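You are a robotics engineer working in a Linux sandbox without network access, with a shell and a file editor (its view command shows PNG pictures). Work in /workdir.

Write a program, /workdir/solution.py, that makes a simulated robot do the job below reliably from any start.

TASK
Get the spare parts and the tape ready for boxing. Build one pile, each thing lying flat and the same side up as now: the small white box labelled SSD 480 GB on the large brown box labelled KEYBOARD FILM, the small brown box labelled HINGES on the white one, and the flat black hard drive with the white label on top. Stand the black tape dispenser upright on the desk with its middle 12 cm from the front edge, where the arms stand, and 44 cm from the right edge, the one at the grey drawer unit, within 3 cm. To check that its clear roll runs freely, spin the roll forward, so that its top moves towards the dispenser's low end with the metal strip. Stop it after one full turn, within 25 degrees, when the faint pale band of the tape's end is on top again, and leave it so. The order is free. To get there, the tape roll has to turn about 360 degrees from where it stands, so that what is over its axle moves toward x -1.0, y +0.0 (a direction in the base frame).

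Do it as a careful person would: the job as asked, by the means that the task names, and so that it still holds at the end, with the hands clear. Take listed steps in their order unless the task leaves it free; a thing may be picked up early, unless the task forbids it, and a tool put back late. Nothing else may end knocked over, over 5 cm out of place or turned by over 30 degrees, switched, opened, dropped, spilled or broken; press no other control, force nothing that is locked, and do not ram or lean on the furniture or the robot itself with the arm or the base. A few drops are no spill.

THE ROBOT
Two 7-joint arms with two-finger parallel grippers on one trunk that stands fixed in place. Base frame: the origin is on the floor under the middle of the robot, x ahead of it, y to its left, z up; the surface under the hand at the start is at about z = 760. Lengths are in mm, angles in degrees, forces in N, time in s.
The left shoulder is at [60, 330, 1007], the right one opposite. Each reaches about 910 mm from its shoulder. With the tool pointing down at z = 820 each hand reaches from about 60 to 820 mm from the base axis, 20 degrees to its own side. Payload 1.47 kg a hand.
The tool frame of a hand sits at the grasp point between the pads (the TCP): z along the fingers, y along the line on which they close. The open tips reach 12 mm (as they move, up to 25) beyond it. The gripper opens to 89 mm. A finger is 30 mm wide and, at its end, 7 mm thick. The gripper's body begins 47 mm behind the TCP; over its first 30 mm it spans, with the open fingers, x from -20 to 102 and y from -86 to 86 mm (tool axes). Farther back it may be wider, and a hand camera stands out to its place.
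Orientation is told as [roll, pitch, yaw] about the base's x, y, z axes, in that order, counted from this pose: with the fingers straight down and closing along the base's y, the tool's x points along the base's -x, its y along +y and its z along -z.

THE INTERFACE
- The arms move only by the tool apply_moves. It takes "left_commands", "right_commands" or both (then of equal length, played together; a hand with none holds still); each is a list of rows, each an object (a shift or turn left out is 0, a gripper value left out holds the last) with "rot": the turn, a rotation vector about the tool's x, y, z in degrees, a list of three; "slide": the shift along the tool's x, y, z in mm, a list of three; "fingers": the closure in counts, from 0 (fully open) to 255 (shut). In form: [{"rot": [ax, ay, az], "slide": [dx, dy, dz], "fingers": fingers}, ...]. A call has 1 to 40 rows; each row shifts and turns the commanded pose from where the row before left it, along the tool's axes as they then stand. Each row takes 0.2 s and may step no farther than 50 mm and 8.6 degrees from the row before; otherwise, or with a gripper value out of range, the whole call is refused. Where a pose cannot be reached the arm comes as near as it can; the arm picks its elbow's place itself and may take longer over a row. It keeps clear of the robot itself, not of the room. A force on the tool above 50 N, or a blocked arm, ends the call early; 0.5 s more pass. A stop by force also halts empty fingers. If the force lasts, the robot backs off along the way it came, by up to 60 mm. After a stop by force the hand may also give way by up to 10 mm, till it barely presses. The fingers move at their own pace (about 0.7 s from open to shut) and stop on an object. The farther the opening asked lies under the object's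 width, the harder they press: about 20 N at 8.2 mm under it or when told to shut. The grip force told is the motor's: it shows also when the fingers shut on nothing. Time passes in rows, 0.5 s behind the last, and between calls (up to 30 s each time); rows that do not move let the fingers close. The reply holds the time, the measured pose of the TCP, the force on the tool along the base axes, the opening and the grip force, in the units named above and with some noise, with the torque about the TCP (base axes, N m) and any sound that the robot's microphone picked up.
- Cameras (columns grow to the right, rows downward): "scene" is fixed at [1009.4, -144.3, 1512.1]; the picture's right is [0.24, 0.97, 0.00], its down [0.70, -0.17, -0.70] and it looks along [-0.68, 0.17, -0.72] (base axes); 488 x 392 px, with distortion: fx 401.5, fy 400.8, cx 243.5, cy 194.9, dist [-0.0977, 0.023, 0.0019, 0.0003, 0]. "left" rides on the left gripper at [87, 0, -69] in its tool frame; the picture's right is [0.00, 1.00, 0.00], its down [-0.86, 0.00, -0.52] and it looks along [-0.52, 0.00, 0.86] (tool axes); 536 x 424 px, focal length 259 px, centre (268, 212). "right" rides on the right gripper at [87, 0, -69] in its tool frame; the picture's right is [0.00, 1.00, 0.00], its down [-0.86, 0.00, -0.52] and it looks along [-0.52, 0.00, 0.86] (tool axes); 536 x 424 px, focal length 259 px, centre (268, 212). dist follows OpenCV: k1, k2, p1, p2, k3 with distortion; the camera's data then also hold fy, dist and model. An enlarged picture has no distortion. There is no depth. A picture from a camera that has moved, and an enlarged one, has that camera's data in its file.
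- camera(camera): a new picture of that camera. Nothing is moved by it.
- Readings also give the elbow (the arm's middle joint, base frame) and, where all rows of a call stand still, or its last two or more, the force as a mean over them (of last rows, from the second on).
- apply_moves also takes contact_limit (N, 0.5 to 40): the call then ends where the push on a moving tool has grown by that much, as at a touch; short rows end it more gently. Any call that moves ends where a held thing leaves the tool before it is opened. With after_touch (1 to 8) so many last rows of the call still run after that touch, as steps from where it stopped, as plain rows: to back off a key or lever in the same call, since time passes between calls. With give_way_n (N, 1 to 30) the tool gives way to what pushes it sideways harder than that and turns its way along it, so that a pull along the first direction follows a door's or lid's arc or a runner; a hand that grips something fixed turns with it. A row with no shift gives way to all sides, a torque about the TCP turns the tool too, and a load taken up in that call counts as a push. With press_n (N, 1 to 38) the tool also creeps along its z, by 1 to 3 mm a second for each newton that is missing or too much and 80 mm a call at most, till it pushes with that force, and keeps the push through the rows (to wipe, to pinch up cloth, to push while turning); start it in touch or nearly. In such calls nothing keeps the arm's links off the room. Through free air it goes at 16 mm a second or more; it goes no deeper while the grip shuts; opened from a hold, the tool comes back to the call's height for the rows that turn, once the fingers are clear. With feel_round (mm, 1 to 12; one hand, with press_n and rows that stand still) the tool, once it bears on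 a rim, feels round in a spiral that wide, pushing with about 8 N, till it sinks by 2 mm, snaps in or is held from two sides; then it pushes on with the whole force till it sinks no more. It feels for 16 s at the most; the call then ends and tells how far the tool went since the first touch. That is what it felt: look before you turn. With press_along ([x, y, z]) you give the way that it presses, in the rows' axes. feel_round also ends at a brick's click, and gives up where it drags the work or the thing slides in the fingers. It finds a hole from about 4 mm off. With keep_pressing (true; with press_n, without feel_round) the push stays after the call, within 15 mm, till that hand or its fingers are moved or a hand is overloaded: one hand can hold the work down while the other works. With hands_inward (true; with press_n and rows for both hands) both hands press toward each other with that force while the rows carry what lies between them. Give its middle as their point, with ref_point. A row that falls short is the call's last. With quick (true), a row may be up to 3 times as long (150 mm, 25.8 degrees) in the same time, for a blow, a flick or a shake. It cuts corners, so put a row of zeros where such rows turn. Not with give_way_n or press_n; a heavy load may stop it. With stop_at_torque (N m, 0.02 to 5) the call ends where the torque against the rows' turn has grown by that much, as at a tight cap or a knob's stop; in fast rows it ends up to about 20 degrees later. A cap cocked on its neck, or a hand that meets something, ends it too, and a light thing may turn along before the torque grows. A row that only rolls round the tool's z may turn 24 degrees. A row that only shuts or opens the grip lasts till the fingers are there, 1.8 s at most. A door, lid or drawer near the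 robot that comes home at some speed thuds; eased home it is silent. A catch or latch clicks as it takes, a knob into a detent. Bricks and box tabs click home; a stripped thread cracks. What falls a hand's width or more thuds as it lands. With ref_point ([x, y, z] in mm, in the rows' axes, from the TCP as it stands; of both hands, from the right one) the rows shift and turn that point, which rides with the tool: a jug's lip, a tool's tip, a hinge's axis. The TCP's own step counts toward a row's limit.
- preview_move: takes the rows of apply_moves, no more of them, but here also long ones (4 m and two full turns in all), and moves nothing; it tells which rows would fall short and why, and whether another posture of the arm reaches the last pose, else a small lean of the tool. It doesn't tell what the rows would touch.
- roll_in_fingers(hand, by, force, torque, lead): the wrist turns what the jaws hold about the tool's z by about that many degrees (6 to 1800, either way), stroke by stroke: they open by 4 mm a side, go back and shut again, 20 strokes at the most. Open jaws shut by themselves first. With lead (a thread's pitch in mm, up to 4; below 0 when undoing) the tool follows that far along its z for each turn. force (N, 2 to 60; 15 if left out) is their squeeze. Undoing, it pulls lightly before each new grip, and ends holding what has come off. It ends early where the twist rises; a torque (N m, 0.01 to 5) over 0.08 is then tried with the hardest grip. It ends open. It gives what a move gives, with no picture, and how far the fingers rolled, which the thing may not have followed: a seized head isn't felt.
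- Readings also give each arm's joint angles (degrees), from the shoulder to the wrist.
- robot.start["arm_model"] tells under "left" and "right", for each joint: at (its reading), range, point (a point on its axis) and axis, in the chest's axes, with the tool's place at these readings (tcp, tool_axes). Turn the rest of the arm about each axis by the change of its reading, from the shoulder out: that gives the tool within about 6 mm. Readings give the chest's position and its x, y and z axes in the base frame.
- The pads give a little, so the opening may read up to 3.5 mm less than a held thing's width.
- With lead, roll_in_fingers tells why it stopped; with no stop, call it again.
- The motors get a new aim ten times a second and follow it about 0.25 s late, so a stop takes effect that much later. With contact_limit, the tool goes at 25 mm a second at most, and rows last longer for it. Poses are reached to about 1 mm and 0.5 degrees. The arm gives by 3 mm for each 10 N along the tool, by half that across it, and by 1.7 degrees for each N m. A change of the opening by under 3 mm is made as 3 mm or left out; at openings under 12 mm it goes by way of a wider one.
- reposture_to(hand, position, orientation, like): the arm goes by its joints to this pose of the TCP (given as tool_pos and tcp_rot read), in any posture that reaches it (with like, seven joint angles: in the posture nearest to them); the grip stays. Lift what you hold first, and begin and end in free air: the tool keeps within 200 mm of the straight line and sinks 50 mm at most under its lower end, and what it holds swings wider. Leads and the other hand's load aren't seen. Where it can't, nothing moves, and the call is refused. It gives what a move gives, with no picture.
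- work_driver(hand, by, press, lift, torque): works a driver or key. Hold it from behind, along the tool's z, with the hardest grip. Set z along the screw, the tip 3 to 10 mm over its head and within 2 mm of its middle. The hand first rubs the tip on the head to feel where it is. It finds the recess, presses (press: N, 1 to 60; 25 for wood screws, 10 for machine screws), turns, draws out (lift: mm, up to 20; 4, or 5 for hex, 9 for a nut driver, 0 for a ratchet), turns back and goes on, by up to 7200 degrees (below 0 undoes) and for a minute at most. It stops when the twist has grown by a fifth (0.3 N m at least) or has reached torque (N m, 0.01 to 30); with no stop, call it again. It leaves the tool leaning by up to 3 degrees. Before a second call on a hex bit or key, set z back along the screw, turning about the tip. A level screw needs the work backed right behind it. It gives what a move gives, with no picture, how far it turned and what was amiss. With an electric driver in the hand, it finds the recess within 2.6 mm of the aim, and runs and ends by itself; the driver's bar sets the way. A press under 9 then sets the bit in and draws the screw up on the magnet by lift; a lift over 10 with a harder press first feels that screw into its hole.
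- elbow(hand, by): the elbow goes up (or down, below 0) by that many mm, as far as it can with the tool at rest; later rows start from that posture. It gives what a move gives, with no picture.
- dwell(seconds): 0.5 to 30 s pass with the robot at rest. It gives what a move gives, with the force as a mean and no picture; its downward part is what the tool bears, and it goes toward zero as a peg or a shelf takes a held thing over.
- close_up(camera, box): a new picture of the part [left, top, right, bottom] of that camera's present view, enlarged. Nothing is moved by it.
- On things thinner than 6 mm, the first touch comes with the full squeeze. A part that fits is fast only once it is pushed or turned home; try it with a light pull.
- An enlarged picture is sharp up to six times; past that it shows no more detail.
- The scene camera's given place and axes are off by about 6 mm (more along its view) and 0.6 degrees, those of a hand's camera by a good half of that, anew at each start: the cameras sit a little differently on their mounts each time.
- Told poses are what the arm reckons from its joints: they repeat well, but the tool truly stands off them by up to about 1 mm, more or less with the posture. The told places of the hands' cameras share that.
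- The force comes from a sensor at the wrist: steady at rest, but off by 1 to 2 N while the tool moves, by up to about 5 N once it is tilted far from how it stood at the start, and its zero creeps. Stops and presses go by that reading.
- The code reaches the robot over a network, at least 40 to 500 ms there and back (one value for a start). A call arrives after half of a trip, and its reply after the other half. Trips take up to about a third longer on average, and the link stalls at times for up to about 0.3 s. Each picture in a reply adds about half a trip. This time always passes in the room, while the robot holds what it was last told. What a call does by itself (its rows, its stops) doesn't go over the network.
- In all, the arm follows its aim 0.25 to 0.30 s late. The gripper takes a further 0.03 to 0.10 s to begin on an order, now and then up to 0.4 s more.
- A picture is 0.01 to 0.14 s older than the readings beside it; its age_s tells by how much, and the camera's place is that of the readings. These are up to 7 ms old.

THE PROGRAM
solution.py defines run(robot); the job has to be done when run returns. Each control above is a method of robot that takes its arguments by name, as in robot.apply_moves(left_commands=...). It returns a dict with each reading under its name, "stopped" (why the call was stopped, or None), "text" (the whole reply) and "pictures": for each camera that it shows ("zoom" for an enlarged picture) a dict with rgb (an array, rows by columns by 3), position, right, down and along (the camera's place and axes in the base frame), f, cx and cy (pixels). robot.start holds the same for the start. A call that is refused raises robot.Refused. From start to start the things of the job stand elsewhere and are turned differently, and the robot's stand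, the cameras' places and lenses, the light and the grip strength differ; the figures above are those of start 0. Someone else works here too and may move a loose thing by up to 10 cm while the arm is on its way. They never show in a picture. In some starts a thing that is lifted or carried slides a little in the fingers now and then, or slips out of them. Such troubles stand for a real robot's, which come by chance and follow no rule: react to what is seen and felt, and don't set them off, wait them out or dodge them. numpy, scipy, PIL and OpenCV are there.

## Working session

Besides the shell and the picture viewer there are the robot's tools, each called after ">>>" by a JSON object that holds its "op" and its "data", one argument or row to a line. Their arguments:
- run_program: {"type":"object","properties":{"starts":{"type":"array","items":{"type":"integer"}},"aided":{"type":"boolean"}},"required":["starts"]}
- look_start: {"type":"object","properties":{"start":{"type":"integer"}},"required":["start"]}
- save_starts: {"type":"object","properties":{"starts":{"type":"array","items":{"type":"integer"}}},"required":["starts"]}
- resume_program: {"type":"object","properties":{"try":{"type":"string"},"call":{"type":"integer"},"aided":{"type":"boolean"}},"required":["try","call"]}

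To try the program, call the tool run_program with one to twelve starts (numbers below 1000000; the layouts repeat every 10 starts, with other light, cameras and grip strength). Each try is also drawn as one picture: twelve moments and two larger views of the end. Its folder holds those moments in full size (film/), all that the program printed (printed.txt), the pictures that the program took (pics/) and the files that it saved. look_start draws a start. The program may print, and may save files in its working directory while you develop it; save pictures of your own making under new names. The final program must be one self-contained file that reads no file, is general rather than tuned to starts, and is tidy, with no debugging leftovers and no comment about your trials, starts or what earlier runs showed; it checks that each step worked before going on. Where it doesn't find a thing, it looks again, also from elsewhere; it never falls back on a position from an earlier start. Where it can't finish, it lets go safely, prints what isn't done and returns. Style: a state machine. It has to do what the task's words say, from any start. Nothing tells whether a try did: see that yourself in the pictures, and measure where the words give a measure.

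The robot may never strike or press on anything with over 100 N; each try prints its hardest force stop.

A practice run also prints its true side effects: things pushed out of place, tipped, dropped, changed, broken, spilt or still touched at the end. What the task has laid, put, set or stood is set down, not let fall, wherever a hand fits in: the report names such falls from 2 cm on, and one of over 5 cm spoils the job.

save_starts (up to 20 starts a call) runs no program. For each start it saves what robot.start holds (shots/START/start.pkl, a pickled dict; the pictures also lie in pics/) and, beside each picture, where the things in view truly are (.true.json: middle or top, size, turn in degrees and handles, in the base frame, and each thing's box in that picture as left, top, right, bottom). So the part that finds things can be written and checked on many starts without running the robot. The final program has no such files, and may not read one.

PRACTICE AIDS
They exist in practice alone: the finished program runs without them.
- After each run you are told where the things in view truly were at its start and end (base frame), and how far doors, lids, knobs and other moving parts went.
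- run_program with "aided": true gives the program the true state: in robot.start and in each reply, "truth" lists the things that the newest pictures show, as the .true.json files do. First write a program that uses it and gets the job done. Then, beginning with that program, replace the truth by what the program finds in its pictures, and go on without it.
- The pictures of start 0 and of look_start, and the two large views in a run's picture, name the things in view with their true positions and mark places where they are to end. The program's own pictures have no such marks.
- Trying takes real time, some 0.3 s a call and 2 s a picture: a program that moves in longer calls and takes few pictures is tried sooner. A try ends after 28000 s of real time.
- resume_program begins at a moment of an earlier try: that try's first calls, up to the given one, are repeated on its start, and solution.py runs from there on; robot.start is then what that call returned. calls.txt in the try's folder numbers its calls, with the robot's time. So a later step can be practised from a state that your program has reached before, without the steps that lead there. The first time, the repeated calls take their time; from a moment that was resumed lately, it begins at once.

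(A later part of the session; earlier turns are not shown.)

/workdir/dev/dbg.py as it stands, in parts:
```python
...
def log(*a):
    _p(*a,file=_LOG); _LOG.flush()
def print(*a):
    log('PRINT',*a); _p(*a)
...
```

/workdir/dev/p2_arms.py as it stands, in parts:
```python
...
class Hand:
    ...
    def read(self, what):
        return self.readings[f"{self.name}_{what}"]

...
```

>>> {"op": "run_program", "data": {
  "starts": [30,31,32,33,34,35,36,37,38,39],
  "aided": true
}}

```text
start 30: the program ran to its end; ended at 348 s after 229 calls; force stops 0; side effects: none; picture: runs/008_start30/film.png
truly, at the start (base frame, mm): tape roll middle [598.0, -176.0, 828.0], turned to -0.0 degrees (shut 0.0, open 360.0); spares box middle [431.0, 209.0, 771.0], turned -176.0 degrees; spares box middle [443.0, -1.0, 782.0], turned -170.0 degrees; spares box middle [499.0, 322.0, 780.0], turned 166.0 degrees; hard drive middle [423.0, -326.0, 764.0], turned 79.0 degrees; tape dispenser middle [586.0, -176.0, 810.0], turned -90.0 degrees; bare desk edge top [475.0, -40.0, 760.0], turned -90.0 degrees; old toothbrush middle [760.0, -193.0, 773.0], turned 37.0 degrees; screw tray middle [813.0, 210.0, 776.0], turned -109.0 degrees; touchpad bracket middle [748.0, 2.0, 762.0], turned -94.0 degrees; microfibre cloth middle [718.0, 518.0, 763.0], its own corners [[629.0, 600.0, 763.0], [636.0, 434.0, 763.0], [802.0, 438.0, 763.0], [796.0, 604.0, 763.0]], 100% lying open; coin cell middle [841.0, 272.0, 766.0], turned -90.0 degrees
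truly, at the end (base frame, mm): tape roll middle [482.0, -299.0, 828.0], turned to 360.9 degrees (shut 0.0, open 360.0); spares box middle [443.0, -1.0, 816.0], turned -170.0 degrees; spares box middle [443.0, -1.0, 782.0], turned -170.0 degrees; spares box middle [443.0, 0.0, 847.0], turned -169.0 degrees; hard drive middle [443.0, 0.0, 871.0], turned 101.0 degrees; tape dispenser middle [470.0, -299.0, 810.0], turned -90.0 degrees; bare desk edge top [475.0, -40.0, 760.0], turned -90.0 degrees; laptop fan middle [699.0, -448.0, 772.0], turned to -0.0 degrees (shut 0.0, open 360.0); opened laptop middle [717.0, -543.0, 769.0], turned -100.0 degrees; microfibre cloth middle [718.0, 518.0, 763.0], its own corners [[629.0, 600.0, 763.0], [636.0, 434.0, 763.0], [802.0, 438.0, 763.0], [796.0, 604.0, 763.0]], 100% lying open
truly, parts that move: tape roll turns from 0 (shut) to 360 (open) degrees: -0 at the start, -0.1 to 360.9 on the way, 360.9 at the end; laptop fan turns from 0 (shut) to 360 (open) degrees: -0 at the start, -0 to -0 on the way, -0 at the end; laptop lid turns from 0 (shut) to 130 (open) degrees: 108.5 at the start, 108.5 to 108.5 on the way, 108.5 at the end; third tower drawer slides from 0 (shut) to 95 (open) mm: 0 at the start, 0 to 0 on the way, 0 at the end; top tower drawer slides from 0 (shut) to 95 (open) mm: 0 at the start, 0 to 0 on the way, 0 at the end; fourth tower drawer slides from 0 (shut) to 95 (open) mm: 0 at the start, 0 to 0 on the way, 0 at the end
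The job is done.

start 31: the program ran to its end; ended at 478 s after 305 calls; force stops 0; side effects: none; picture: runs/008_start31/film.png
truly, at the start (base frame, mm): tape roll middle [577.0, -178.0, 828.0], turned to -0.0 degrees (shut 0.0, open 360.0); spares box middle [534.0, 331.0, 771.0], turned -159.0 degrees; spares box middle [593.0, -30.0, 782.0], turned 10.0 degrees; spares box middle [402.0, 328.0, 780.0], turned -74.0 degrees; hard drive middle [393.0, -190.0, 764.0], turned -120.0 degrees; tape dispenser middle [565.0, -178.0, 810.0], turned -90.0 degrees; bare desk edge top [475.0, -40.0, 760.0], turned -90.0 degrees; old toothbrush middle [760.0, -193.0, 773.0], turned 37.0 degrees; touchpad bracket middle [748.0, 2.0, 762.0], turned -94.0 degrees
truly, at the end (base frame, mm): tape roll middle [483.0, -299.0, 828.0], turned to 362.1 degrees (shut 0.0, open 360.0); spares box middle [595.0, -29.0, 816.0], turned -169.0 degrees; spares box middle [593.0, -30.0, 782.0], turned 10.0 degrees; spares box middle [595.0, -28.0, 847.0], turned 11.0 degrees; hard drive middle [591.0, -19.0, 871.0], turned -79.0 degrees; tape dispenser middle [471.0, -299.0, 810.0], turned -89.0 degrees; bare desk edge top [475.0, -40.0, 760.0], turned -90.0 degrees; laptop fan middle [699.0, -448.0, 772.0], turned to -0.0 degrees (shut 0.0, open 360.0); opened laptop middle [717.0, -543.0, 769.0], turned -100.0 degrees
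truly, parts that move: tape roll turns from 0 (shut) to 360 (open) degrees: -0 at the start, -0.8 to 362.1 on the way, 362.1 at the end; laptop fan turns from 0 (shut) to 360 (open) degrees: -0 at the start, -0 to -0 on the way, -0 at the end; laptop lid turns from 0 (shut) to 130 (open) degrees: 108.5 at the start, 108.5 to 108.5 on the way, 108.5 at the end; top tower drawer slides from 0 (shut) to 95 (open) mm: 0 at the start, 0 to 0 on the way, 0 at the end; fourth tower drawer slides from 0 (shut) to 95 (open) mm: 0 at the start, 0 to 0 on the way, 0 at the end
CHECK_PLACE: the left hand fell short of its aim
CARRY: the KEYBOARD FILM box is no longer where it was
The hard drive or a thing near it is not where it was; planning anew.
The job is done.

start 32: the program ran to its end; ended at 463 s after 263 calls; force stops 0; side effects: none; picture: runs/008_start32/film.png
truly, at the start (base frame, mm): tape roll middle [616.0, -265.0, 828.0], turned to -0.0 degrees (shut 0.0, open 360.0); spares box middle [499.0, 329.0, 771.0], turned 27.0 degrees; spares box middle [584.0, -2.0, 782.0], turned -88.0 degrees; spares box middle [448.0, 82.0, 780.0], turned 112.0 degrees; hard drive middle [404.0, -213.0, 764.0], turned 47.0 degrees; tape dispenser middle [604.0, -265.0, 810.0], turned -90.0 degrees; bare desk edge top [475.0, -90.0, 760.0], turned -90.0 degrees; old toothbrush middle [760.0, -243.0, 773.0], turned 37.0 degrees; laptop fan middle [699.0, -498.0, 772.0], turned to -0.0 degrees (shut 0.0, open 360.0); keyboard ribbon middle [818.0, -185.0, 772.0], its own corners [[768.0, -172.0, 765.0], [768.0, -196.0, 769.0], [868.0, -199.0, 770.0], [870.0, -175.0, 770.0]], 100% lying open; red precision screwdriver middle [841.0, -321.0, 769.0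], turned 86.0 degrees; opened laptop middle [717.0, -593.0, 769.0], turned -100.0 degrees; touchpad bracket middle [748.0, -48.0, 762.0], turned -94.0 degrees; orange precision screwdriver middle [859.0, -376.0, 768.0], turned 99.0 degrees; woven work mat middle [873.0, -200.0, 761.0], turned -92.0 degrees; laptop top case middle [883.0, -171.0, 768.0], turned -93.0 degrees
truly, at the end (base frame, mm): tape roll middle [484.0, -347.0, 828.0], turned to 360.3 degrees (shut 0.0, open 360.0); spares box middle [584.0, -3.0, 816.0], turned 91.0 degrees; spares box middle [584.0, -2.0, 782.0], turned -88.0 degrees; spares box middle [583.0, -4.0, 847.0], turned 91.0 degrees; hard drive middle [582.0, -6.0, 871.0], turned 1.0 degrees; tape dispenser middle [472.0, -347.0, 810.0], turned -90.0 degrees; bare desk edge top [475.0, -90.0, 760.0], turned -90.0 degrees; laptop fan middle [699.0, -498.0, 772.0], turned to -0.0 degrees (shut 0.0, open 360.0); opened laptop middle [717.0, -593.0, 769.0], turned -100.0 degrees
truly, parts that move: tape roll turns from 0 (shut) to 360 (open) degrees: -0 at the start, -0.1 to 360.3 on the way, 360.3 at the end; laptop fan turns from 0 (shut) to 360 (open) degrees: -0 at the start, -0 to -0 on the way, -0 at the end; laptop lid turns from 0 (shut) to 130 (open) degrees: 108.5 at the start, 108.5 to 108.5 on the way, 108.5 at the end; fourth tower drawer slides from 0 (shut) to 95 (open) mm: 0 at the start, 0 to 0 on the way, 0 at the end; top tower drawer slides from 0 (shut) to 95 (open) mm: 0 at the start, 0 to 0 on the way, 0 at the end
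CARRY: the KEYBOARD FILM box is no longer where it was
STROKE_ROLL: the finger tips did not meet the roll at its height
The job is done.

start 33: the program ran to its end; ended at 599 s after 286 calls; force stops 0; side effects: none; picture: runs/008_start33/film.png
truly, at the start (base frame, mm): tape roll middle [616.0, -197.0, 828.0], turned to -0.0 degrees (shut 0.0, open 360.0); spares box middle [580.0, 377.0, 771.0], turned -53.0 degrees; spares box middle [597.0, 26.0, 782.0], turned 172.0 degrees; spares box middle [432.0, 144.0, 780.0], turned 98.0 degrees; hard drive middle [481.0, -191.0, 764.0], turned -15.0 degrees; tape dispenser middle [604.0, -197.0, 810.0], turned -90.0 degrees; bare desk edge top [525.0, -40.0, 760.0], turned -90.0 degrees; screw tray middle [863.0, 210.0, 776.0], turned -109.0 degrees; touchpad bracket middle [798.0, 2.0, 762.0], turned -94.0 degrees; vibration motor middle [886.0, 164.0, 767.0], turned -177.0 degrees; coin cell middle [891.0, 272.0, 766.0], turned -90.0 degrees
truly, at the end (base frame, mm): tape roll middle [532.0, -299.0, 828.0], turned to 360.8 degrees (shut 0.0, open 360.0); spares box middle [601.0, 27.0, 816.0], turned -7.0 degrees; spares box middle [597.0, 26.0, 782.0], turned 172.0 degrees; spares box middle [602.0, 28.0, 847.0], turned 172.0 degrees; hard drive middle [604.0, 28.0, 871.0], turned 82.0 degrees; tape dispenser middle [520.0, -299.0, 810.0], turned -90.0 degrees; bare desk edge top [525.0, -40.0, 760.0], turned -90.0 degrees
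truly, parts that move: tape roll turns from 0 (shut) to 360 (open) degrees: -0 at the start, -0 to 360.8 on the way, 360.8 at the end; laptop fan turns from 0 (shut) to 360 (open) degrees: -0 at the start, -0 to -0 on the way, -0 at the end; laptop lid turns from 0 (shut) to 130 (open) degrees: 108.5 at the start, 108.5 to 108.5 on the way, 108.5 at the end; top tower drawer slides from 0 (shut) to 95 (open) mm: 0 at the start, 0 to 0 on the way, 0 at the end
CARRY: the right hand was stopped: stopped in row 6 (right hand): the held thing left the tool; the commanded pose is now the measured one
CARRY: the left hand was stopped: stopped in row 6 (left hand): the held thing left the tool; the commanded pose is now the measured one
The job is done.

start 34: the program ran to its end; ended at 295 s after 190 calls; force stops 0; side effects: none; picture: runs/008_start34/film.png
truly, at the start (base frame, mm): tape roll middle [709.0, -230.0, 828.0], turned to -0.0 degrees (shut 0.0, open 360.0); spares box middle [637.0, 337.0, 771.0], turned -11.0 degrees; spares box middle [548.0, -30.0, 782.0], turned 83.0 degrees; spares box middle [588.0, 182.0, 780.0], turned 145.0 degrees; hard drive middle [537.0, -220.0, 764.0], turned 156.0 degrees; tape dispenser middle [697.0, -230.0, 810.0], turned -90.0 degrees; bare desk edge top [575.0, -40.0, 760.0], turned -90.0 degrees; screw tray middle [913.0, 210.0, 776.0], turned -109.0 degrees; coin cell middle [941.0, 272.0, 766.0], turned -90.0 degrees; vibration motor middle [936.0, 164.0, 767.0], turned -177.0 degrees; touchpad bracket middle [848.0, 2.0, 762.0], turned -94.0 degrees; microfibre cloth middle [818.0, 518.0, 763.0], its own corners [[729.0, 600.0, 763.0], [736.0, 434.0, 763.0], [902.0, 438.0, 763.0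], [896.0, 604.0, 763.0]], 100% lying open; yellow warning plate middle [950.0, 192.0, 765.0], turned -132.0 degrees; laptop fan middle [799.0, -448.0, 772.0], turned to -0.0 degrees (shut 0.0, open 360.0); buzzer disc middle [954.0, 166.0, 765.0], turned -91.0 degrees; cartridge fuse middle [926.0, 406.0, 763.0], turned -101.0 degrees
truly, at the end (base frame, mm): tape roll middle [582.0, -299.0, 828.0], turned to 361.2 degrees (shut 0.0, open 360.0); spares box middle [549.0, -31.0, 816.0], turned -97.0 degrees; spares box middle [548.0, -30.0, 782.0], turned 83.0 degrees; spares box middle [549.0, -30.0, 847.0], turned 84.0 degrees; hard drive middle [550.0, -27.0, 871.0], turned 174.0 degrees; tape dispenser middle [570.0, -299.0, 810.0], turned -90.0 degrees
truly, parts that move: tape roll turns from 0 (shut) to 360 (open) degrees: -0 at the start, -0.6 to 361.2 on the way, 361.2 at the end; laptop fan turns from 0 (shut) to 360 (open) degrees: -0 at the start, -0 to -0 on the way, -0 at the end; laptop lid turns from 0 (shut) to 130 (open) degrees: 108.5 at the start, 108.5 to 108.5 on the way, 108.5 at the end
The job is done.

start 35: the program ran to its end; ended at 184 s after 143 calls; force stops 0; side effects: none; picture: runs/008_start35/film.png
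truly, at the start (base frame, mm): tape roll middle [710.0, -157.0, 828.0], turned to -0.0 degrees (shut 0.0, open 360.0); spares box middle [522.0, 332.0, 771.0], turned 151.0 degrees; spares box middle [693.0, 28.0, 782.0], turned 67.0 degrees; spares box middle [519.0, 77.0, 780.0], turned -133.0 degrees; hard drive middle [550.0, -199.0, 764.0], turned 165.0 degrees; tape dispenser middle [698.0, -157.0, 810.0], turned -90.0 degrees; bare desk edge top [575.0, -40.0, 760.0], turned -90.0 degrees
truly, at the end (base frame, mm): tape roll middle [710.0, -157.0, 828.0], turned to -0.0 degrees (shut 0.0, open 360.0); spares box middle [692.0, 29.0, 816.0], turned 157.0 degrees; spares box middle [693.0, 28.0, 782.0], turned 67.0 degrees; spares box middle [519.0, 77.0, 780.0], turned -133.0 degrees; hard drive middle [550.0, -199.0, 764.0], turned 165.0 degrees; tape dispenser middle [698.0, -157.0, 810.0], turned -90.0 degrees; bare desk edge top [575.0, -40.0, 760.0], turned -90.0 degrees
truly, parts that move: tape roll turns from 0 (shut) to 360 (open) degrees: -0 at the start, -0 to -0 on the way, -0 at the end; laptop fan turns from 0 (shut) to 360 (open) degrees: -0 at the start, -0 to -0 on the way, -0 at the end; laptop lid turns from 0 (shut) to 130 (open) degrees: 108.5 at the start, 108.5 to 108.5 on the way, 108.5 at the end
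CHECK_PLACE: the left hand fell short of its aim
RECOVER: the left hand fell short of its aim
RECOVER: the left hand fell short of its aim
RECOVER: the left hand fell short of its aim
RECOVER: the left hand fell short of its aim
RECOVER: the left hand fell short of its aim
RECOVER: the left hand fell short of its aim
RECOVER: the left hand fell short of its aim
RECOVER: the left hand fell short of its aim
RECOVER: the left hand fell short of its aim
RECOVER: the left hand fell short of its aim
RECOVER: the left hand fell short of its aim
RECOVER: the left hand fell short of its aim
RECOVER: the left hand fell short of its aim
RECOVER: the left hand fell short of its aim
RECOVER: the left hand fell short of its aim
Not done: the HINGES box is not on the SSD box; the hard drive is not on the HINGES box; the tape dispenser is not at its place; the roll has not made its one turn.

start 36: the program ran to its end; ended at 563 s after 311 calls; force stops 0; side effects: none; picture: runs/008_start36/film.png
truly, at the start (base frame, mm): tape roll middle [669.0, -275.0, 828.0], turned to -0.0 degrees (shut 0.0, open 360.0); spares box middle [626.0, 235.0, 771.0], turned -53.0 degrees; spares box middle [601.0, 30.0, 782.0], turned 35.0 degrees; spares box middle [465.0, 220.0, 780.0], turned 41.0 degrees; hard drive middle [468.0, -224.0, 764.0], turned 57.0 degrees; tape dispenser middle [657.0, -275.0, 810.0], turned -90.0 degrees; bare desk edge top [525.0, -90.0, 760.0], turned -90.0 degrees; screw tray middle [863.0, 160.0, 776.0], turned -109.0 degrees; microfibre cloth middle [768.0, 468.0, 763.0], its own corners [[679.0, 550.0, 763.0], [686.0, 384.0, 763.0], [852.0, 388.0, 763.0], [846.0, 554.0, 763.0]], 100% lying open
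truly, at the end (base frame, mm): tape roll middle [532.0, -350.0, 828.0], turned to 360.6 degrees (shut 0.0, open 360.0); spares box middle [604.0, 27.0, 816.0], turned 36.0 degrees; spares box middle [601.0, 30.0, 782.0], turned 35.0 degrees; spares box middle [604.0, 28.0, 847.0], turned 36.0 degrees; hard drive middle [604.0, 37.0, 871.0], turned 36.0 degrees; tape dispenser middle [520.0, -350.0, 810.0], turned -90.0 degrees; bare desk edge top [525.0, -90.0, 760.0], turned -90.0 degrees
truly, parts that move: tape roll turns from 0 (shut) to 360 (open) degrees: -0 at the start, -0.1 to 360.6 on the way, 360.6 at the end; laptop fan turns from 0 (shut) to 360 (open) degrees: -0 at the start, -0 to -0 on the way, -0 at the end; top tower drawer slides from 0 (shut) to 95 (open) mm: 0 at the start, 0 to 0 on the way, 0 at the end; laptop lid turns from 0 (shut) to 130 (open) degrees: 108.5 at the start, 108.5 to 108.5 on the way, 108.5 at the end; fourth tower drawer slides from 0 (shut) to 95 (open) mm: 0 at the start, 0 to 0 on the way, 0 at the end
Not done: the SSD box is not on the KEYBOARD FILM box; the HINGES box is not on the SSD box; the hard drive is not on the HINGES box.

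start 37: the program ran to its end; ended at 330 s after 194 calls; force stops 0; side effects: none; picture: runs/008_start37/film.png
truly, at the start (base frame, mm): tape roll middle [605.0, -186.0, 828.0], turned to -0.0 degrees (shut 0.0, open 360.0); spares box middle [515.0, 426.0, 771.0], turned 54.0 degrees; spares box middle [588.0, 119.0, 782.0], turned -19.0 degrees; spares box middle [402.0, 122.0, 780.0], turned 30.0 degrees; hard drive middle [456.0, -137.0, 764.0], turned -17.0 degrees; tape dispenser middle [593.0, -186.0, 810.0], turned -90.0 degrees; bare desk edge top [475.0, 10.0, 760.0], turned -90.0 degrees; touchpad bracket middle [748.0, 52.0, 762.0], turned -94.0 degrees; screw tray middle [813.0, 260.0, 776.0], turned -109.0 degrees
truly, at the end (base frame, mm): tape roll middle [482.0, -249.0, 828.0], turned to 362.8 degrees (shut 0.0, open 360.0); spares box middle [590.0, 120.0, 816.0], turned -19.0 degrees; spares box middle [588.0, 119.0, 782.0], turned -19.0 degrees; spares box middle [590.0, 121.0, 847.0], turned -18.0 degrees; hard drive middle [590.0, 121.0, 871.0], turned -109.0 degrees; tape dispenser middle [470.0, -249.0, 810.0], turned -90.0 degrees; bare desk edge top [475.0, 10.0, 760.0], turned -90.0 degrees; opened laptop middle [717.0, -493.0, 769.0], turned -100.0 degrees; laptop fan middle [699.0, -398.0, 772.0], turned to -0.0 degrees (shut 0.0, open 360.0)
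truly, parts that move: tape roll turns from 0 (shut) to 360 (open) degrees: -0 at the start, -0.7 to 362.8 on the way, 362.8 at the end; laptop fan turns from 0 (shut) to 360 (open) degrees: -0 at the start, -0 to -0 on the way, -0 at the end; laptop lid turns from 0 (shut) to 130 (open) degrees: 108.5 at the start, 108.5 to 108.5 on the way, 108.5 at the end; second tower drawer slides from 0 (shut) to 95 (open) mm: 56 at the start, 56 to 56 on the way, 56 at the end; fourth tower drawer slides from 0 (shut) to 95 (open) mm: 0 at the start, 0 to 0 on the way, 0 at the end; top tower drawer slides from 0 (shut) to 95 (open) mm: 0 at the start, 0 to 0 on the way, 0 at the end
The job is done.

start 38: the program ran to its end; ended at 474 s after 273 calls; force stops 0; side effects: none; picture: runs/008_start38/film.png
truly, at the start (base frame, mm): tape roll middle [585.0, -186.0, 828.0], turned to -0.0 degrees (shut 0.0, open 360.0); spares box middle [574.0, 466.0, 771.0], turned 83.0 degrees; spares box middle [580.0, 50.0, 782.0], turned -90.0 degrees; spares box middle [432.0, 82.0, 780.0], turned 61.0 degrees; hard drive middle [395.0, -129.0, 764.0], turned -146.0 degrees; tape dispenser middle [573.0, -186.0, 810.0], turned -90.0 degrees; bare desk edge top [475.0, 10.0, 760.0], turned -90.0 degrees; opened laptop middle [717.0, -493.0, 769.0], turned -100.0 degrees; laptop fan middle [699.0, -398.0, 772.0], turned to -0.0 degrees (shut 0.0, open 360.0); laptop lid middle [839.0, -515.0, 866.0], turned to 108.5 degrees (shut 0.0, open 130.0)
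truly, at the end (base frame, mm): tape roll middle [481.0, -251.0, 828.0], turned to 361.3 degrees (shut 0.0, open 360.0); spares box middle [581.0, 48.0, 816.0], turned 90.0 degrees; spares box middle [580.0, 50.0, 782.0], turned -90.0 degrees; spares box middle [580.0, 48.0, 847.0], turned 90.0 degrees; hard drive middle [395.0, -129.0, 764.0], turned -146.0 degrees; tape dispenser middle [469.0, -251.0, 810.0], turned -90.0 degrees; bare desk edge top [475.0, 10.0, 760.0], turned -90.0 degrees; opened laptop middle [717.0, -493.0, 769.0], turned -100.0 degrees; laptop fan middle [699.0, -398.0, 772.0], turned to -0.0 degrees (shut 0.0, open 360.0)
truly, parts that move: tape roll turns from 0 (shut) to 360 (open) degrees: -0 at the start, -0.3 to 361.3 on the way, 361.3 at the end; laptop fan turns from 0 (shut) to 360 (open) degrees: -0 at the start, -0 to -0 on the way, -0 at the end; laptop lid turns from 0 (shut) to 130 (open) degrees: 108.5 at the start, 108.5 to 108.5 on the way, 108.5 at the end; top tower drawer slides from 0 (shut) to 95 (open) mm: 0 at the start, 0 to 0 on the way, 0 at the end; fourth tower drawer slides from 0 (shut) to 95 (open) mm: 0 at the start, 0 to 0 on the way, 0 at the end
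The HINGES box or a thing near it is not where it was; planning anew.
Not done: the SSD box is not on the KEYBOARD FILM box; the HINGES box is not on the SSD box; the hard drive is not on the HINGES box.

start 39: the program ran to its end; ended at 320 s after 200 calls; force stops 0; side effects: none; picture: runs/008_start39/film.png
truly, at the start (base frame, mm): tape roll middle [534.0, -187.0, 828.0], turned to -0.0 degrees (shut 0.0, open 360.0); spares box middle [649.0, 316.0, 771.0], turned 91.0 degrees; spares box middle [642.0, 43.0, 782.0], turned 93.0 degrees; spares box middle [537.0, 378.0, 780.0], turned 25.0 degrees; hard drive middle [492.0, 53.0, 764.0], turned 172.0 degrees; tape dispenser middle [522.0, -187.0, 810.0], turned -90.0 degrees; bare desk edge top [525.0, -40.0, 760.0], turned -90.0 degrees
truly, at the end (base frame, mm): tape roll middle [532.0, -298.0, 828.0], turned to 357.6 degrees (shut 0.0, open 360.0); spares box middle [643.0, 43.0, 816.0], turned 93.0 degrees; spares box middle [642.0, 43.0, 782.0], turned 93.0 degrees; spares box middle [643.0, 42.0, 847.0], turned 92.0 degrees; hard drive middle [644.0, 42.0, 871.0], turned -178.0 degrees; tape dispenser middle [520.0, -298.0, 810.0], turned -90.0 degrees; bare desk edge top [525.0, -40.0, 760.0], turned -90.0 degrees
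truly, parts that move: tape roll turns from 0 (shut) to 360 (open) degrees: -0 at the start, -0 to 364.2 on the way, 357.6 at the end; laptop fan turns from 0 (shut) to 360 (open) degrees: -0 at the start, -0 to -0 on the way, -0 at the end; laptop lid turns from 0 (shut) to 130 (open) degrees: 108.5 at the start, 108.5 to 108.5 on the way, 108.5 at the end; top tower drawer slides from 0 (shut) to 95 (open) mm: 0 at the start, 0 to 0 on the way, 0 at the end
The job is done.
```

```bash
cd /workdir; cat > dev/lg.py <<'E'
import sys,re
# usage: lg.py run pattern before after [maxhits]
f=f'runs/{sys.argv[1]}/log.txt'; pat=sys.argv[2]; b=int(sys.argv[3]); a=int(sys.argv[4]); mx=int(sys.argv[5]) if len(sys.argv)>5 else 9
L=open(f).read().split('\n')
def short(l):
    l=re.sub(r' T \[[^\]]*\]','',l); l=l.replace('array(','').replace("'contact_limit'","cl").replace('KEYBOARD FILM box','LARGE').replace('HINGES box','SMALL').replace('SSD box','WHITE')
    return re.sub(r'\s+',' ',l)[:190]
last=-1;n=0
for i,l in enumerate(L):
    if re.search(pat,l):
        n+=1
        if n>mx: break
        if max(i-b,0)>last+1: print('...')
        for j in range(max(i-b,last+1,0),min(i+a+1,len(L))): print(short(L[j])); last=j
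E
python3 dev/lg.py 008_start31 PRINT 9 5 3; echo ======; python3 dev/lg.py 008_start35 PRINT 22 6 1
```

```text
...
 TRUE moved SMALL ([595., -28., 853.]), 11.0, 0) -> ([595., -29., 847.]), 11.0, 0)
 mv l 9 {cl: 3.0} t 107.9 [594.3, -27.7, 856.3] [-0.3, 0.3, -169.0] F [0.1, 0.2, 0.4] gap 73.5 28.4 q [172 -79 -88 73 -81 95 77] stopped in row 7 (left hand): the force on the tool changed b
 mv l 1 0 t 108.9 [594.3, -27.6, 856.3] [0.1, 0.1, -169.0] F [0.0, 0.0, 0.2] gap 88.8 0.0 q [172 -80 -88 74 -81 95 77] 
 mv l 6 t 110.7 [594.3, -27.0, 900.5] [0.1, 0.1, -169.0] F [-0.3, 0.1, -0.2] gap 88.8 0.1 q [173 -76 -86 70 -78 98 75] 
STATE check_place t 110.7
 mv l 2 t 111.7 [594.2, -26.7, 935.6] [0.3, 0.2, -168.6] F [-0.1, -0.4, 0.1] gap 88.8 0.1 q [174 -73 -85 67 -76 101 75] 
 mv l 1 t 112.6 [595.6, -24.8, 958.8] [0.4, 0.2, -168.6] F [-0.2, 0.1, 0.9] gap 88.8 0.1 q [175 -68 -90 64 -70 100 73] 
 mv l 1 t 113.4 [594.8, -25.4, 960.8] [0.4, 0.2, -168.7] F [0.0, 0.2, 0.0] gap 88.8 0.1 q [176 -67 -90 64 -70 100 72] 
 mv l 1 t 114.2 [595.2, -24.5, 962.9] [0.4, 0.2, -168.7] F [0.0, 0.3, 0.1] gap 88.8 0.1 q [176 -67 -89 64 -70 100 72] 
PRINT CHECK_PLACE: the left hand fell short of its aim
STATE recover t 114.2
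 mv l 1 0 t 115.0 [595.2, -24.4, 962.8] [0.4, 0.2, -168.7] F [0.0, 0.0, 0.1] gap 88.8 0.1 q [176 -67 -89 64 -70 100 72] 
 mv l 1 0 t 115.8 [595.2, -24.4, 962.8] [0.3, 0.2, -168.7] F [-0.2, -0.1, 0.1] gap 88.8 0.0 q [176 -67 -89 64 -70 100 72] 
 mv l 16 t 119.6 [397.1, 519.4, 1079.8] [-0.1, -25.0, -72.8] F [0.0, -0.1, -0.2] gap 88.8 0.0 q [ 71 -81 -54 108 -43 108 126] 
 mv r 18 t 123.8 [593.4, -26.9, 978.6] [0.1, 0.1, -168.8] F [-0.3, 0.1, 0.2] gap 88.8 0.0 q [ 168 -49 -109 74 -46 87 42] 
...
 mv r 2 t 259.3 [394.4, -189.4, 779.9] [-0.4, -0.1, 151.2] F [-0.6, 0.2, -0.7] gap 81.9 0.1 q [113 -47 -94 146 -65 53 97] 
 mv r 1 88 t 260.3 [394.6, -189.3, 780.7] [-0.5, -0.1, 151.2] F [0.3, -0.3, 0.4] gap 70.3 27.5 q [113 -47 -94 146 -65 53 97] 
STATE carry t 260.3
 TRUE moved hard drive ([ 393., -189., 764.]), -29.0, 0) -> ([ 393., -190., 833.]), -29.0, 0)
 mv r 8 t 262.5 [394.5, -190.0, 849.6] [0.0, 0.0, 151.2] F [0.1, 0.1, -1.2] gap 70.3 27.6 q [104 -48 -78 144 -54 63 92] 
 TRUE moved hard drive ([ 393., -190., 833.]), -29.0, 0) -> ([593., -28., 895.]), 11.0, 1)
 mv r 15 t 266.1 [594.1, -27.3, 911.8] [0.1, 0.0, -168.8] F [-0.1, 0.3, -1.1] gap 70.3 27.6 q [ 164 -57 -105 80 -55 83 47] 
 confirm LARGE [593.2 -20.4 760.9] 10 err [0.2 9.6 1.4] 0.5 q 0.41 like 0.69
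 find LARGE [593.2 -20.4 760.9] 10 err [0.2 9.6 1.4] 0.5 q 0.41
PRINT CARRY: the LARGE is no longer where it was
STATE recover t 266.1
 TRUE moved hard drive ([593., -28., 895.]), 11.0, 1) -> ([ 392., -190., 823.]), -29.0, 0)
 mv r 17 t 270.9 [393.9, -189.4, 839.0] [-0.1, 0.0, 151.2] F [0.0, 0.2, -1.3] gap 70.3 28.3 q [104 -46 -80 145 -55 60 92] 
 TRUE moved hard drive ([ 392., -190., 823.]), -29.0, 0) -> ([ 392., -189., 772.]), -29.0, 0)
 mv r 11 {cl: 3.0} t 273.7 [393.6, -189.3, 788.3] [-0.1, 0.0, 151.2] F [-0.2, 0.0, -1.1] gap 70.3 28.6 q [112 -45 -92 146 -62 53 96] 
...
 move hard drive [ 393.6 -189.5 760.9] -29 -> [594.9 -27. 867.9] 11 right 180 0.0 0 room 18.3 cpu 0.0
STATE approach t 318.1
 mv r 13 t 322.8 [393.7, -188.9, 934.4] [0.3, 0.2, 150.8] F [0.2, -0.2, 0.0] gap 88.8 0.0 q [107 -63 -65 136 -54 86 97] 
 mv r 1 19 t 323.8 [393.6, -189.4, 934.5] [0.2, 0.2, 150.8] F [0.2, 0.0, 0.1] gap 81.9 0.1 q [107 -63 -65 136 -54 86 97] 
 confirm hard drive [ 393.6 -188. 760.9] -28 err [1.6 1. 0.9] 0.7 q 0.95 like 1.00
 TRUE moved hard drive ([ 392., -189., 764.]), -29.0, 0) -> ([ 449., -231., 764.]), -29.0, 0)
 mv r 7 t 325.9 [392.6, -187.7, 798.5] [0.0, 0.0, 151.8] F [-0.1, 0.2, 0.1] gap 81.9 0.2 q [111 -64 -88 144 -72 71 101] 
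 confirm hard drive [ 386.7 -187.2 760.9] -40 err [-62.3 43.8 0.9] -11.5 q 0.00 like 0.00
 find hard drive [ 450.9 -231.4 760.9] -28 err [ 1.9 -0.4 0.9] 1.3 q 0.92
PRINT The hard drive or a thing near it is not where it was; planning anew.
 mv r 7 t 328.6 [393.0, -188.5, 936.1] [-0.1, 0.0, 151.7] F [0.3, 0.1, -0.3] gap 81.9 0.1 q [107 -63 -65 136 -54 86 96] 
STATE choose t 328.6
 move hard drive [ 450.9 -231.4 760.9] -28 -> [594.9 -27. 867.9] 11 right 180 0.0 16 room 9.0 cpu 0.0
STATE approach t 328.6
 mv r 5 t 330.2 [450.9, -231.9, 935.4] [-0.1, 16.0, 152.3] F [-0.4, -0.5, 0.0] gap 81.9 0.1 q [102 -60 -65 138 -68 83 94] 
======
...
 mv l 8 {cl: 4.0} t 75.2 [510.3, 339.6, 778.2] [-0.1, -0.1, 150.9] F [-0.4, -0.2, -0.2] gap 88.8 0.0 q [103 -75 -93 126 -80 79 19] 
 mv l 1 59 t 76.3 [510.5, 339.5, 778.8] [-0.1, -0.1, 150.9] F [-0.3, 0.0, 1.3] gap 78.3 26.8 q [103 -75 -93 126 -80 79 19] 
STATE carry t 76.3
 TRUE moved WHITE ([523., 332., 771.]), 151.0, 0) -> ([522., 333., 796.]), 151.0, 0)
 mv l 5 t 78.0 [510.1, 340.0, 803.5] [0.4, 0.1, 150.9] F [-0.5, 0.0, -1.2] gap 78.3 27.4 q [102 -75 -90 126 -77 81 18] 
 TRUE moved WHITE ([522., 333., 796.]), 151.0, 0) -> ([691., 27., 841.]), 157.0, 0)
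 mv l 18 t 82.3 [678.6, 33.0, 849.0] [0.1, 0.1, 156.7] F [-0.3, 0.2, -1.2] gap 78.3 27.0 q [ 175 -76 -100 55 -73 90 26] 
 confirm LARGE [693.9 28.9 760.3] 67 err [0.9 0.9 0.8] -0.3 q 0.96 like 1.00
 basefit LARGE [693.9 28.9 760.3] 67 err [0.9 0.9 0.8] -0.3 borne 0.96
 mv l 1 t 84.0 [680.4, 35.2, 849.0] [0.1, 0.1, 156.8] F [-0.3, 0.0, -1.3] gap 78.3 27.1 q [ 175 -76 -100 55 -73 90 26] 
STATE set_down t 84.0
 TRUE moved WHITE ([693., 29., 841.]), 157.0, 0) -> ([693., 29., 824.]), 157.0, 0)
 mv l 4 {cl: 3.0} t 85.5 [680.2, 35.6, 832.0] [0.1, 0.2, 156.8] F [-0.3, 0.2, -0.9] gap 78.3 27.1 q [ 174 -77 -100 56 -73 88 26] 
 TRUE moved WHITE ([693., 29., 824.]), 157.0, 0) -> ([692., 29., 816.]), 157.0, 0)
 mv l 9 {cl: 3.0} t 87.5 [679.8, 35.4, 823.9] [0.0, 0.1, 156.7] F [0.1, -0.2, 0.0] gap 78.3 27.4 q [ 174 -78 -101 57 -74 88 26] stopped in row 7 (left hand): the force on the tool changed by
 mv l 1 0 t 88.6 [679.9, 35.6, 824.0] [0.0, 0.1, 156.7] F [-0.3, 0.1, -0.3] gap 88.8 0.1 q [ 174 -78 -101 57 -74 88 26] 
 mv l 6 t 90.5 [679.6, 35.3, 859.7] [0.1, 0.1, 156.7] F [0.2, 0.0, -0.4] gap 88.8 0.0 q [175 -79 -92 54 -80 95 26] 
STATE check_place t 90.5
 mv l 5 t 91.6 [679.5, 36.5, 870.7] [0.0, 0.1, 156.7] F [0.3, -0.2, -0.3] gap 88.8 0.1 q [175 -78 -92 53 -79 96 26] 
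 mv l 2 t 92.6 [678.2, 37.6, 882.5] [0.0, 0.2, 157.2] F [-0.2, -0.1, -0.2] gap 88.8 0.0 q [175 -77 -91 53 -78 97 26] 
 mv l 2 t 93.5 [678.3, 39.0, 892.5] [0.1, 0.2, 157.2] F [-0.2, -0.1, -0.3] gap 88.8 0.1 q [176 -76 -91 52 -78 98 26] 
 mv l 2 t 94.4 [677.3, 39.6, 898.7] [0.0, 0.2, 157.3] F [-0.5, -0.1, 0.2] gap 88.8 0.0 q [176 -75 -91 52 -78 98 26] 
PRINT CHECK_PLACE: the left hand fell short of its aim
STATE recover t 94.4
 mv l 1 0 t 95.3 [677.3, 39.3, 898.9] [0.0, 0.2, 157.2] F [-0.3, 0.0, 0.0] gap 88.8 0.1 q [176 -75 -91 52 -78 98 26] 
 mv l 5 t 96.7 [672.9, 41.5, 923.7] [0.1, 0.4, 157.2] F [-0.5, 0.0, -0.4] gap 88.8 0.0 q [175 -72 -93 52 -74 98 26] 
 mv l 1 0 t 97.6 [673.1, 41.7, 923.2] [0.1, 0.4, 157.2] F [-0.4, 0.2, -0.2] gap 88.8 0.1 q [175 -72 -93 52 -74 98 26] 
 mv l 1 t 98.5 [673.9, 43.4, 929.1] [0.2, 0.4, 157.2] F [-0.3, 0.1, -0.2] gap 88.8 0.2 q [176 -72 -93 51 -74 99 25] 
 mv l 1 t 99.4 [673.6, 42.1, 929.3] [0.1, 0.4, 157.2] F [-0.3, -0.1, -0.5] gap 88.8 0.0 q [176 -72 -93 51 -74 99 25] 
```

```bash
cd /workdir; python3 dev/lg.py 008_start33 'PRINT CARRY' 8 14; echo ======; python3 dev/lg.py 008_start32 'PRINT [CS]' 6 3
```

```text
...
STATE grasp t 303.4
 mv r 15 {cl: 4.0} t 307.4 [606.0, -197.8, 831.8] [0.2, -0.2, -179.8] F [0.6, 0.7, 1.0] gap 88.8 0.0 q [ 152 -38 -130 103 -35 56 36] 
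 mv r 1 77 t 308.9 [605.9, -196.8, 832.0] [0.1, -0.2, -179.8] F [-0.1, 2.2, 0.8] gap 74.0 21.7 q [ 152 -38 -130 103 -35 56 36] 
STATE carry t 308.9
 TRUE moved tape dispenser ([ 604., -197., 810.]), 0.0, 0) -> ([ 604., -198., 843.]), 0.0, 0)
 mv r 5 t 310.9 [606.5, -197.8, 864.9] [0.0, 0.2, -179.9] F [0.2, 0.7, -6.0] gap 74.0 21.5 q [ 150 -34 -128 102 -31 59 34] 
 TRUE moved tape dispenser ([ 604., -198., 843.]), 0.0, 0) -> ([ 563., -276., 814.]), 10.0, 6)
 mv r 8 t 313.6 [540.6, -274.6, 869.2] [0.2, 0.9, -179.6] F [-0.2, 2.6, 0.1] gap 62.4 0.9 q [ 128 -18 -119 122 -22 50 22] stopped in row 6 (right hand): the held thing left the tool; the com
PRINT CARRY: the right hand was stopped: stopped in row 6 (right hand): the held thing left the tool; the commanded pose is now the measured one
STATE recover t 313.6
 TRUE moved tape dispenser ([ 563., -276., 814.]), 10.0, 6) -> ([ 562., -271., 810.]), 10.0, 0)
 mv r 1 0 t 315.4 [540.3, -276.2, 868.7] [0.1, 0.8, -179.6] F [0.5, 0.7, 0.7] gap 88.3 0.1 q [ 128 -18 -119 122 -22 50 22] 
 mv r 6 t 317.6 [540.7, -276.5, 965.0] [0.1, 0.9, -179.6] F [0.4, 0.4, 0.4] gap 88.3 0.0 q [ 118 -6 -110 115 -7 62 11] 
 mv r 1 0 t 318.8 [540.7, -276.4, 965.0] [0.1, 0.8, -179.6] F [0.5, 0.5, 0.9] gap 88.3 0.0 q [ 118 -6 -110 115 -7 62 11] 
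 mv r 1 t 320.0 [540.7, -275.1, 971.1] [-0.2, -0.1, 180.0] F [0.2, 0.5, 0.7] gap 88.3 0.1 q [ 119 -7 -110 113 -7 65 12] 
 confirm tape dispenser [ 553.8 -270.8 760.1] -11 err [-8.2 0.2 0.6] -20.7 q 0.10 like 0.20
 find tape dispenser [ 563.6 -271.4 760.1] 10 err [ 1.6 -0.4 0.6] 0.0 q 0.99
STATE choose t 320.0
 move hard drive [ 480.6 -190.4 760.1] 76 -> [602.9 28. 867.1] 172 left 0 0.0 16 room 9.0 cpu 0.0
STATE approach t 320.0
 mv r 16 t 325.3 [400.1, -520.8, 1079.8] [0.0, -24.9, 73.1] F [0.6, 0.8, 1.0] gap 88.3 0.0 q [ 90 14 -140 110 30 95 55] 
 mv l 29 t 332.6 [480.5, -189.9, 933.8] [0.2, 16.2, 76.7] F [-0.2, -0.4, 0.3] gap 88.8 0.1 q [ 74 41 -40 76 42 68 -76] 
 mv l 1 19 t 333.9 [480.8, -189.8, 933.8] [0.1, 16.1, 76.6] F [-0.1, -0.2, 0.4] gap 82.1 0.1 q [ 74 41 -40 76 42 68 -76] 
...
 confirm hard drive [ 479.7 -190.2 760.1] 76 err [-1.3 1.8 0.1] 0.7 q 0.85 like 1.00
 mv l 1 t 339.1 [480.1, -190.0, 801.2] [-0.2, 16.0, 75.4] F [0.0, -0.1, 0.3] gap 82.1 0.1 q [ 73 50 -36 82 51 55 -85] 
STATE grasp t 339.1
 mv l 14 {cl: 2.5} t 343.0 [479.9, -190.4, 778.5] [-0.1, 16.0, 75.5] F [0.1, -0.2, 1.1] gap 82.1 0.3 q [ 72 52 -34 82 52 53 -86] stopped in row 14 (left hand): the force on the tool changed 
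 mv l 2 t 344.4 [479.3, -190.9, 783.5] [0.2, 16.0, 75.6] F [-0.2, -1.0, 0.7] gap 82.1 0.0 q [ 72 52 -34 82 51 54 -86] 
 mv l 1 88 t 345.7 [479.5, -190.7, 783.5] [0.4, 16.0, 75.6] F [0.2, -0.3, 0.7] gap 69.9 22.3 q [ 72 52 -34 82 51 54 -86] 
STATE carry t 345.7
 mv l 13 t 347.8 [479.8, -190.0, 837.4] [0.3, 16.0, 75.6] F [-0.2, -0.3, 0.1] gap 58.1 0.1 q [ 72 47 -36 81 47 58 -82] stopped in row 6 (left hand): the held thing left the tool; the command
PRINT CARRY: the left hand was stopped: stopped in row 6 (left hand): the held thing left the tool; the commanded pose is now the measured one
STATE recover t 347.8
 mv l 1 0 t 349.4 [479.8, -190.0, 837.6] [0.4, 16.0, 75.6] F [-0.2, -0.3, 0.1] gap 88.8 0.1 q [ 72 47 -36 81 47 58 -82] 
 mv l 7 t 351.9 [480.0, -190.6, 965.8] [-0.2, 16.0, 75.5] F [-0.1, -0.6, 0.3] gap 88.8 0.1 q [ 73 39 -40 72 41 72 -75] 
 mv l 1 0 t 353.1 [480.3, -190.3, 965.4] [-0.1, 16.0, 75.5] F [-0.2, -0.4, 0.0] gap 88.8 0.1 q [ 73 40 -40 72 41 72 -75] 
 mv l 30 t 360.1 [399.4, 519.6, 1081.1] [-0.2, -24.8, -72.9] F [-0.4, 0.4, 0.0] gap 88.8 0.0 q [ 43 -38 -64 112 -9 87 92] 
 mv r 26 t 366.2 [479.3, -189.7, 934.5] [-0.1, -0.1, -104.3] F [0.4, 0.4, 0.5] gap 88.3 0.0 q [ 132 7 -115 126 8 58 -63] 
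 confirm hard drive [ 478.8 -190. 760.1] 76 err [ 0.8 -0. 0.1] 1.1 q 1.00 like 1.00
STATE choose t 366.2
 move hard drive [ 478.8 -190. 760.1] 76 -> [602.9 28. 867.1] 172 left 0 0.0 16 room 9.0 cpu 0.0
STATE approach t 366.2
 mv r 26 t 373.2 [399.8, -520.2, 1079.6] [0.0, -24.9, 73.1] F [-0.1, 0.2, 0.6] gap 88.3 0.0 q [ 88 15 -138 110 30 96 54] 
 mv l 29 t 380.0 [479.2, -190.2, 935.3] [0.2, 15.9, 76.1] F [-0.4, -0.1, 0.4] gap 88.8 0.0 q [ 72 40 -37 76 40 67 -76] 
 mv l 1 19 t 381.4 [479.2, -189.9, 935.7] [0.2, 16.0, 76.2] F [-0.3, 0.0, 0.3] gap 82.1 0.0 q [ 72 40 -37 76 40 67 -75] 
 confirm hard drive [ 476.8 -189. 760.1] 76 err [-1.2 1. 0.1] 1.1 q 0.90 like 1.00
======
...
 TRUE moved WHITE ([499., 329., 771.]), 27.0, 0) -> ([499., 329., 796.]), 27.0, 0)
 mv l 5 t 81.8 [497.5, 328.1, 803.7] [0.2, 0.1, -152.7] F [0.1, -0.5, -0.8] gap 78.5 27.0 q [ 57 18 -56 134 24 38 10] 
 TRUE moved WHITE ([499., 329., 796.]), 27.0, 0) -> ([583., 0., 833.]), 92.0, 1)
 mv l 18 t 86.3 [583.3, -1.2, 847.8] [-0.1, 0.2, -88.3] F [0.0, -0.1, -1.0] gap 78.5 27.1 q [ 68 48 -51 85 39 66 102] 
 confirm LARGE [583. -3.8 760.5] -88 err [-1. -1.8 1. ] -0.1 q 0.34 like 0.37
 find LARGE [582.6 -4. 760.5] -88 err [-1.4 -2. 1. ] -0.2 q 0.34
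PRINT CARRY: the LARGE is no longer where it was
STATE recover t 86.3
 TRUE moved WHITE ([583., 0., 834.]), 92.0, 1) -> ([498., 329., 789.]), 27.0, 1)
 mv l 21 t 93.4 [496.6, 327.7, 803.1] [0.1, -0.1, -152.5] F [0.0, -0.2, -0.5] gap 78.5 27.0 q [ 57 18 -56 134 25 38 10] 
...
 turned 40.8 False true 42.1
STATE stroke_roll t 308.2
 TRUE moved tape dispenser ([ 472., -347., 810.]), 0.0, 0) -> ([ 512., -280., 811.]), -5.0, 0)
 mv r 5 t 311.3 [496.3, -345.9, 895.3] [0.1, -0.1, 179.8] F [0.1, 0.4, -0.1] gap 0.0 22.4 q [ 76 -4 -78 130 -6 51 2] 
 TRUE moved tape dispenser ([ 512., -280., 811.]), -5.0, 0) -> ([ 522., -261., 810.]), -4.0, 0)
 mv r 10 {cl: 2.0} t 314.2 [496.1, -346.1, 880.3] [0.0, -0.1, 179.8] F [-0.3, 0.9, -0.1] gap 0.0 22.9 q [ 77 3 -79 132 4 48 -5] 
PRINT STROKE_ROLL: the finger tips did not meet the roll at its height
STATE recover t 314.2
 mv r 5 t 316.1 [496.1, -346.4, 965.5] [0.0, 0.0, 179.7] F [0.2, 0.2, -0.1] gap 0.0 22.4 q [ 67 -15 -65 123 -15 64 10] 
 mv r 1 0 t 317.8 [496.2, -346.4, 965.4] [0.0, -0.1, 179.7] F [0.0, 0.2, -0.2] gap 88.9 0.1 q [ 67 -15 -65 123 -15 64 10] 
```

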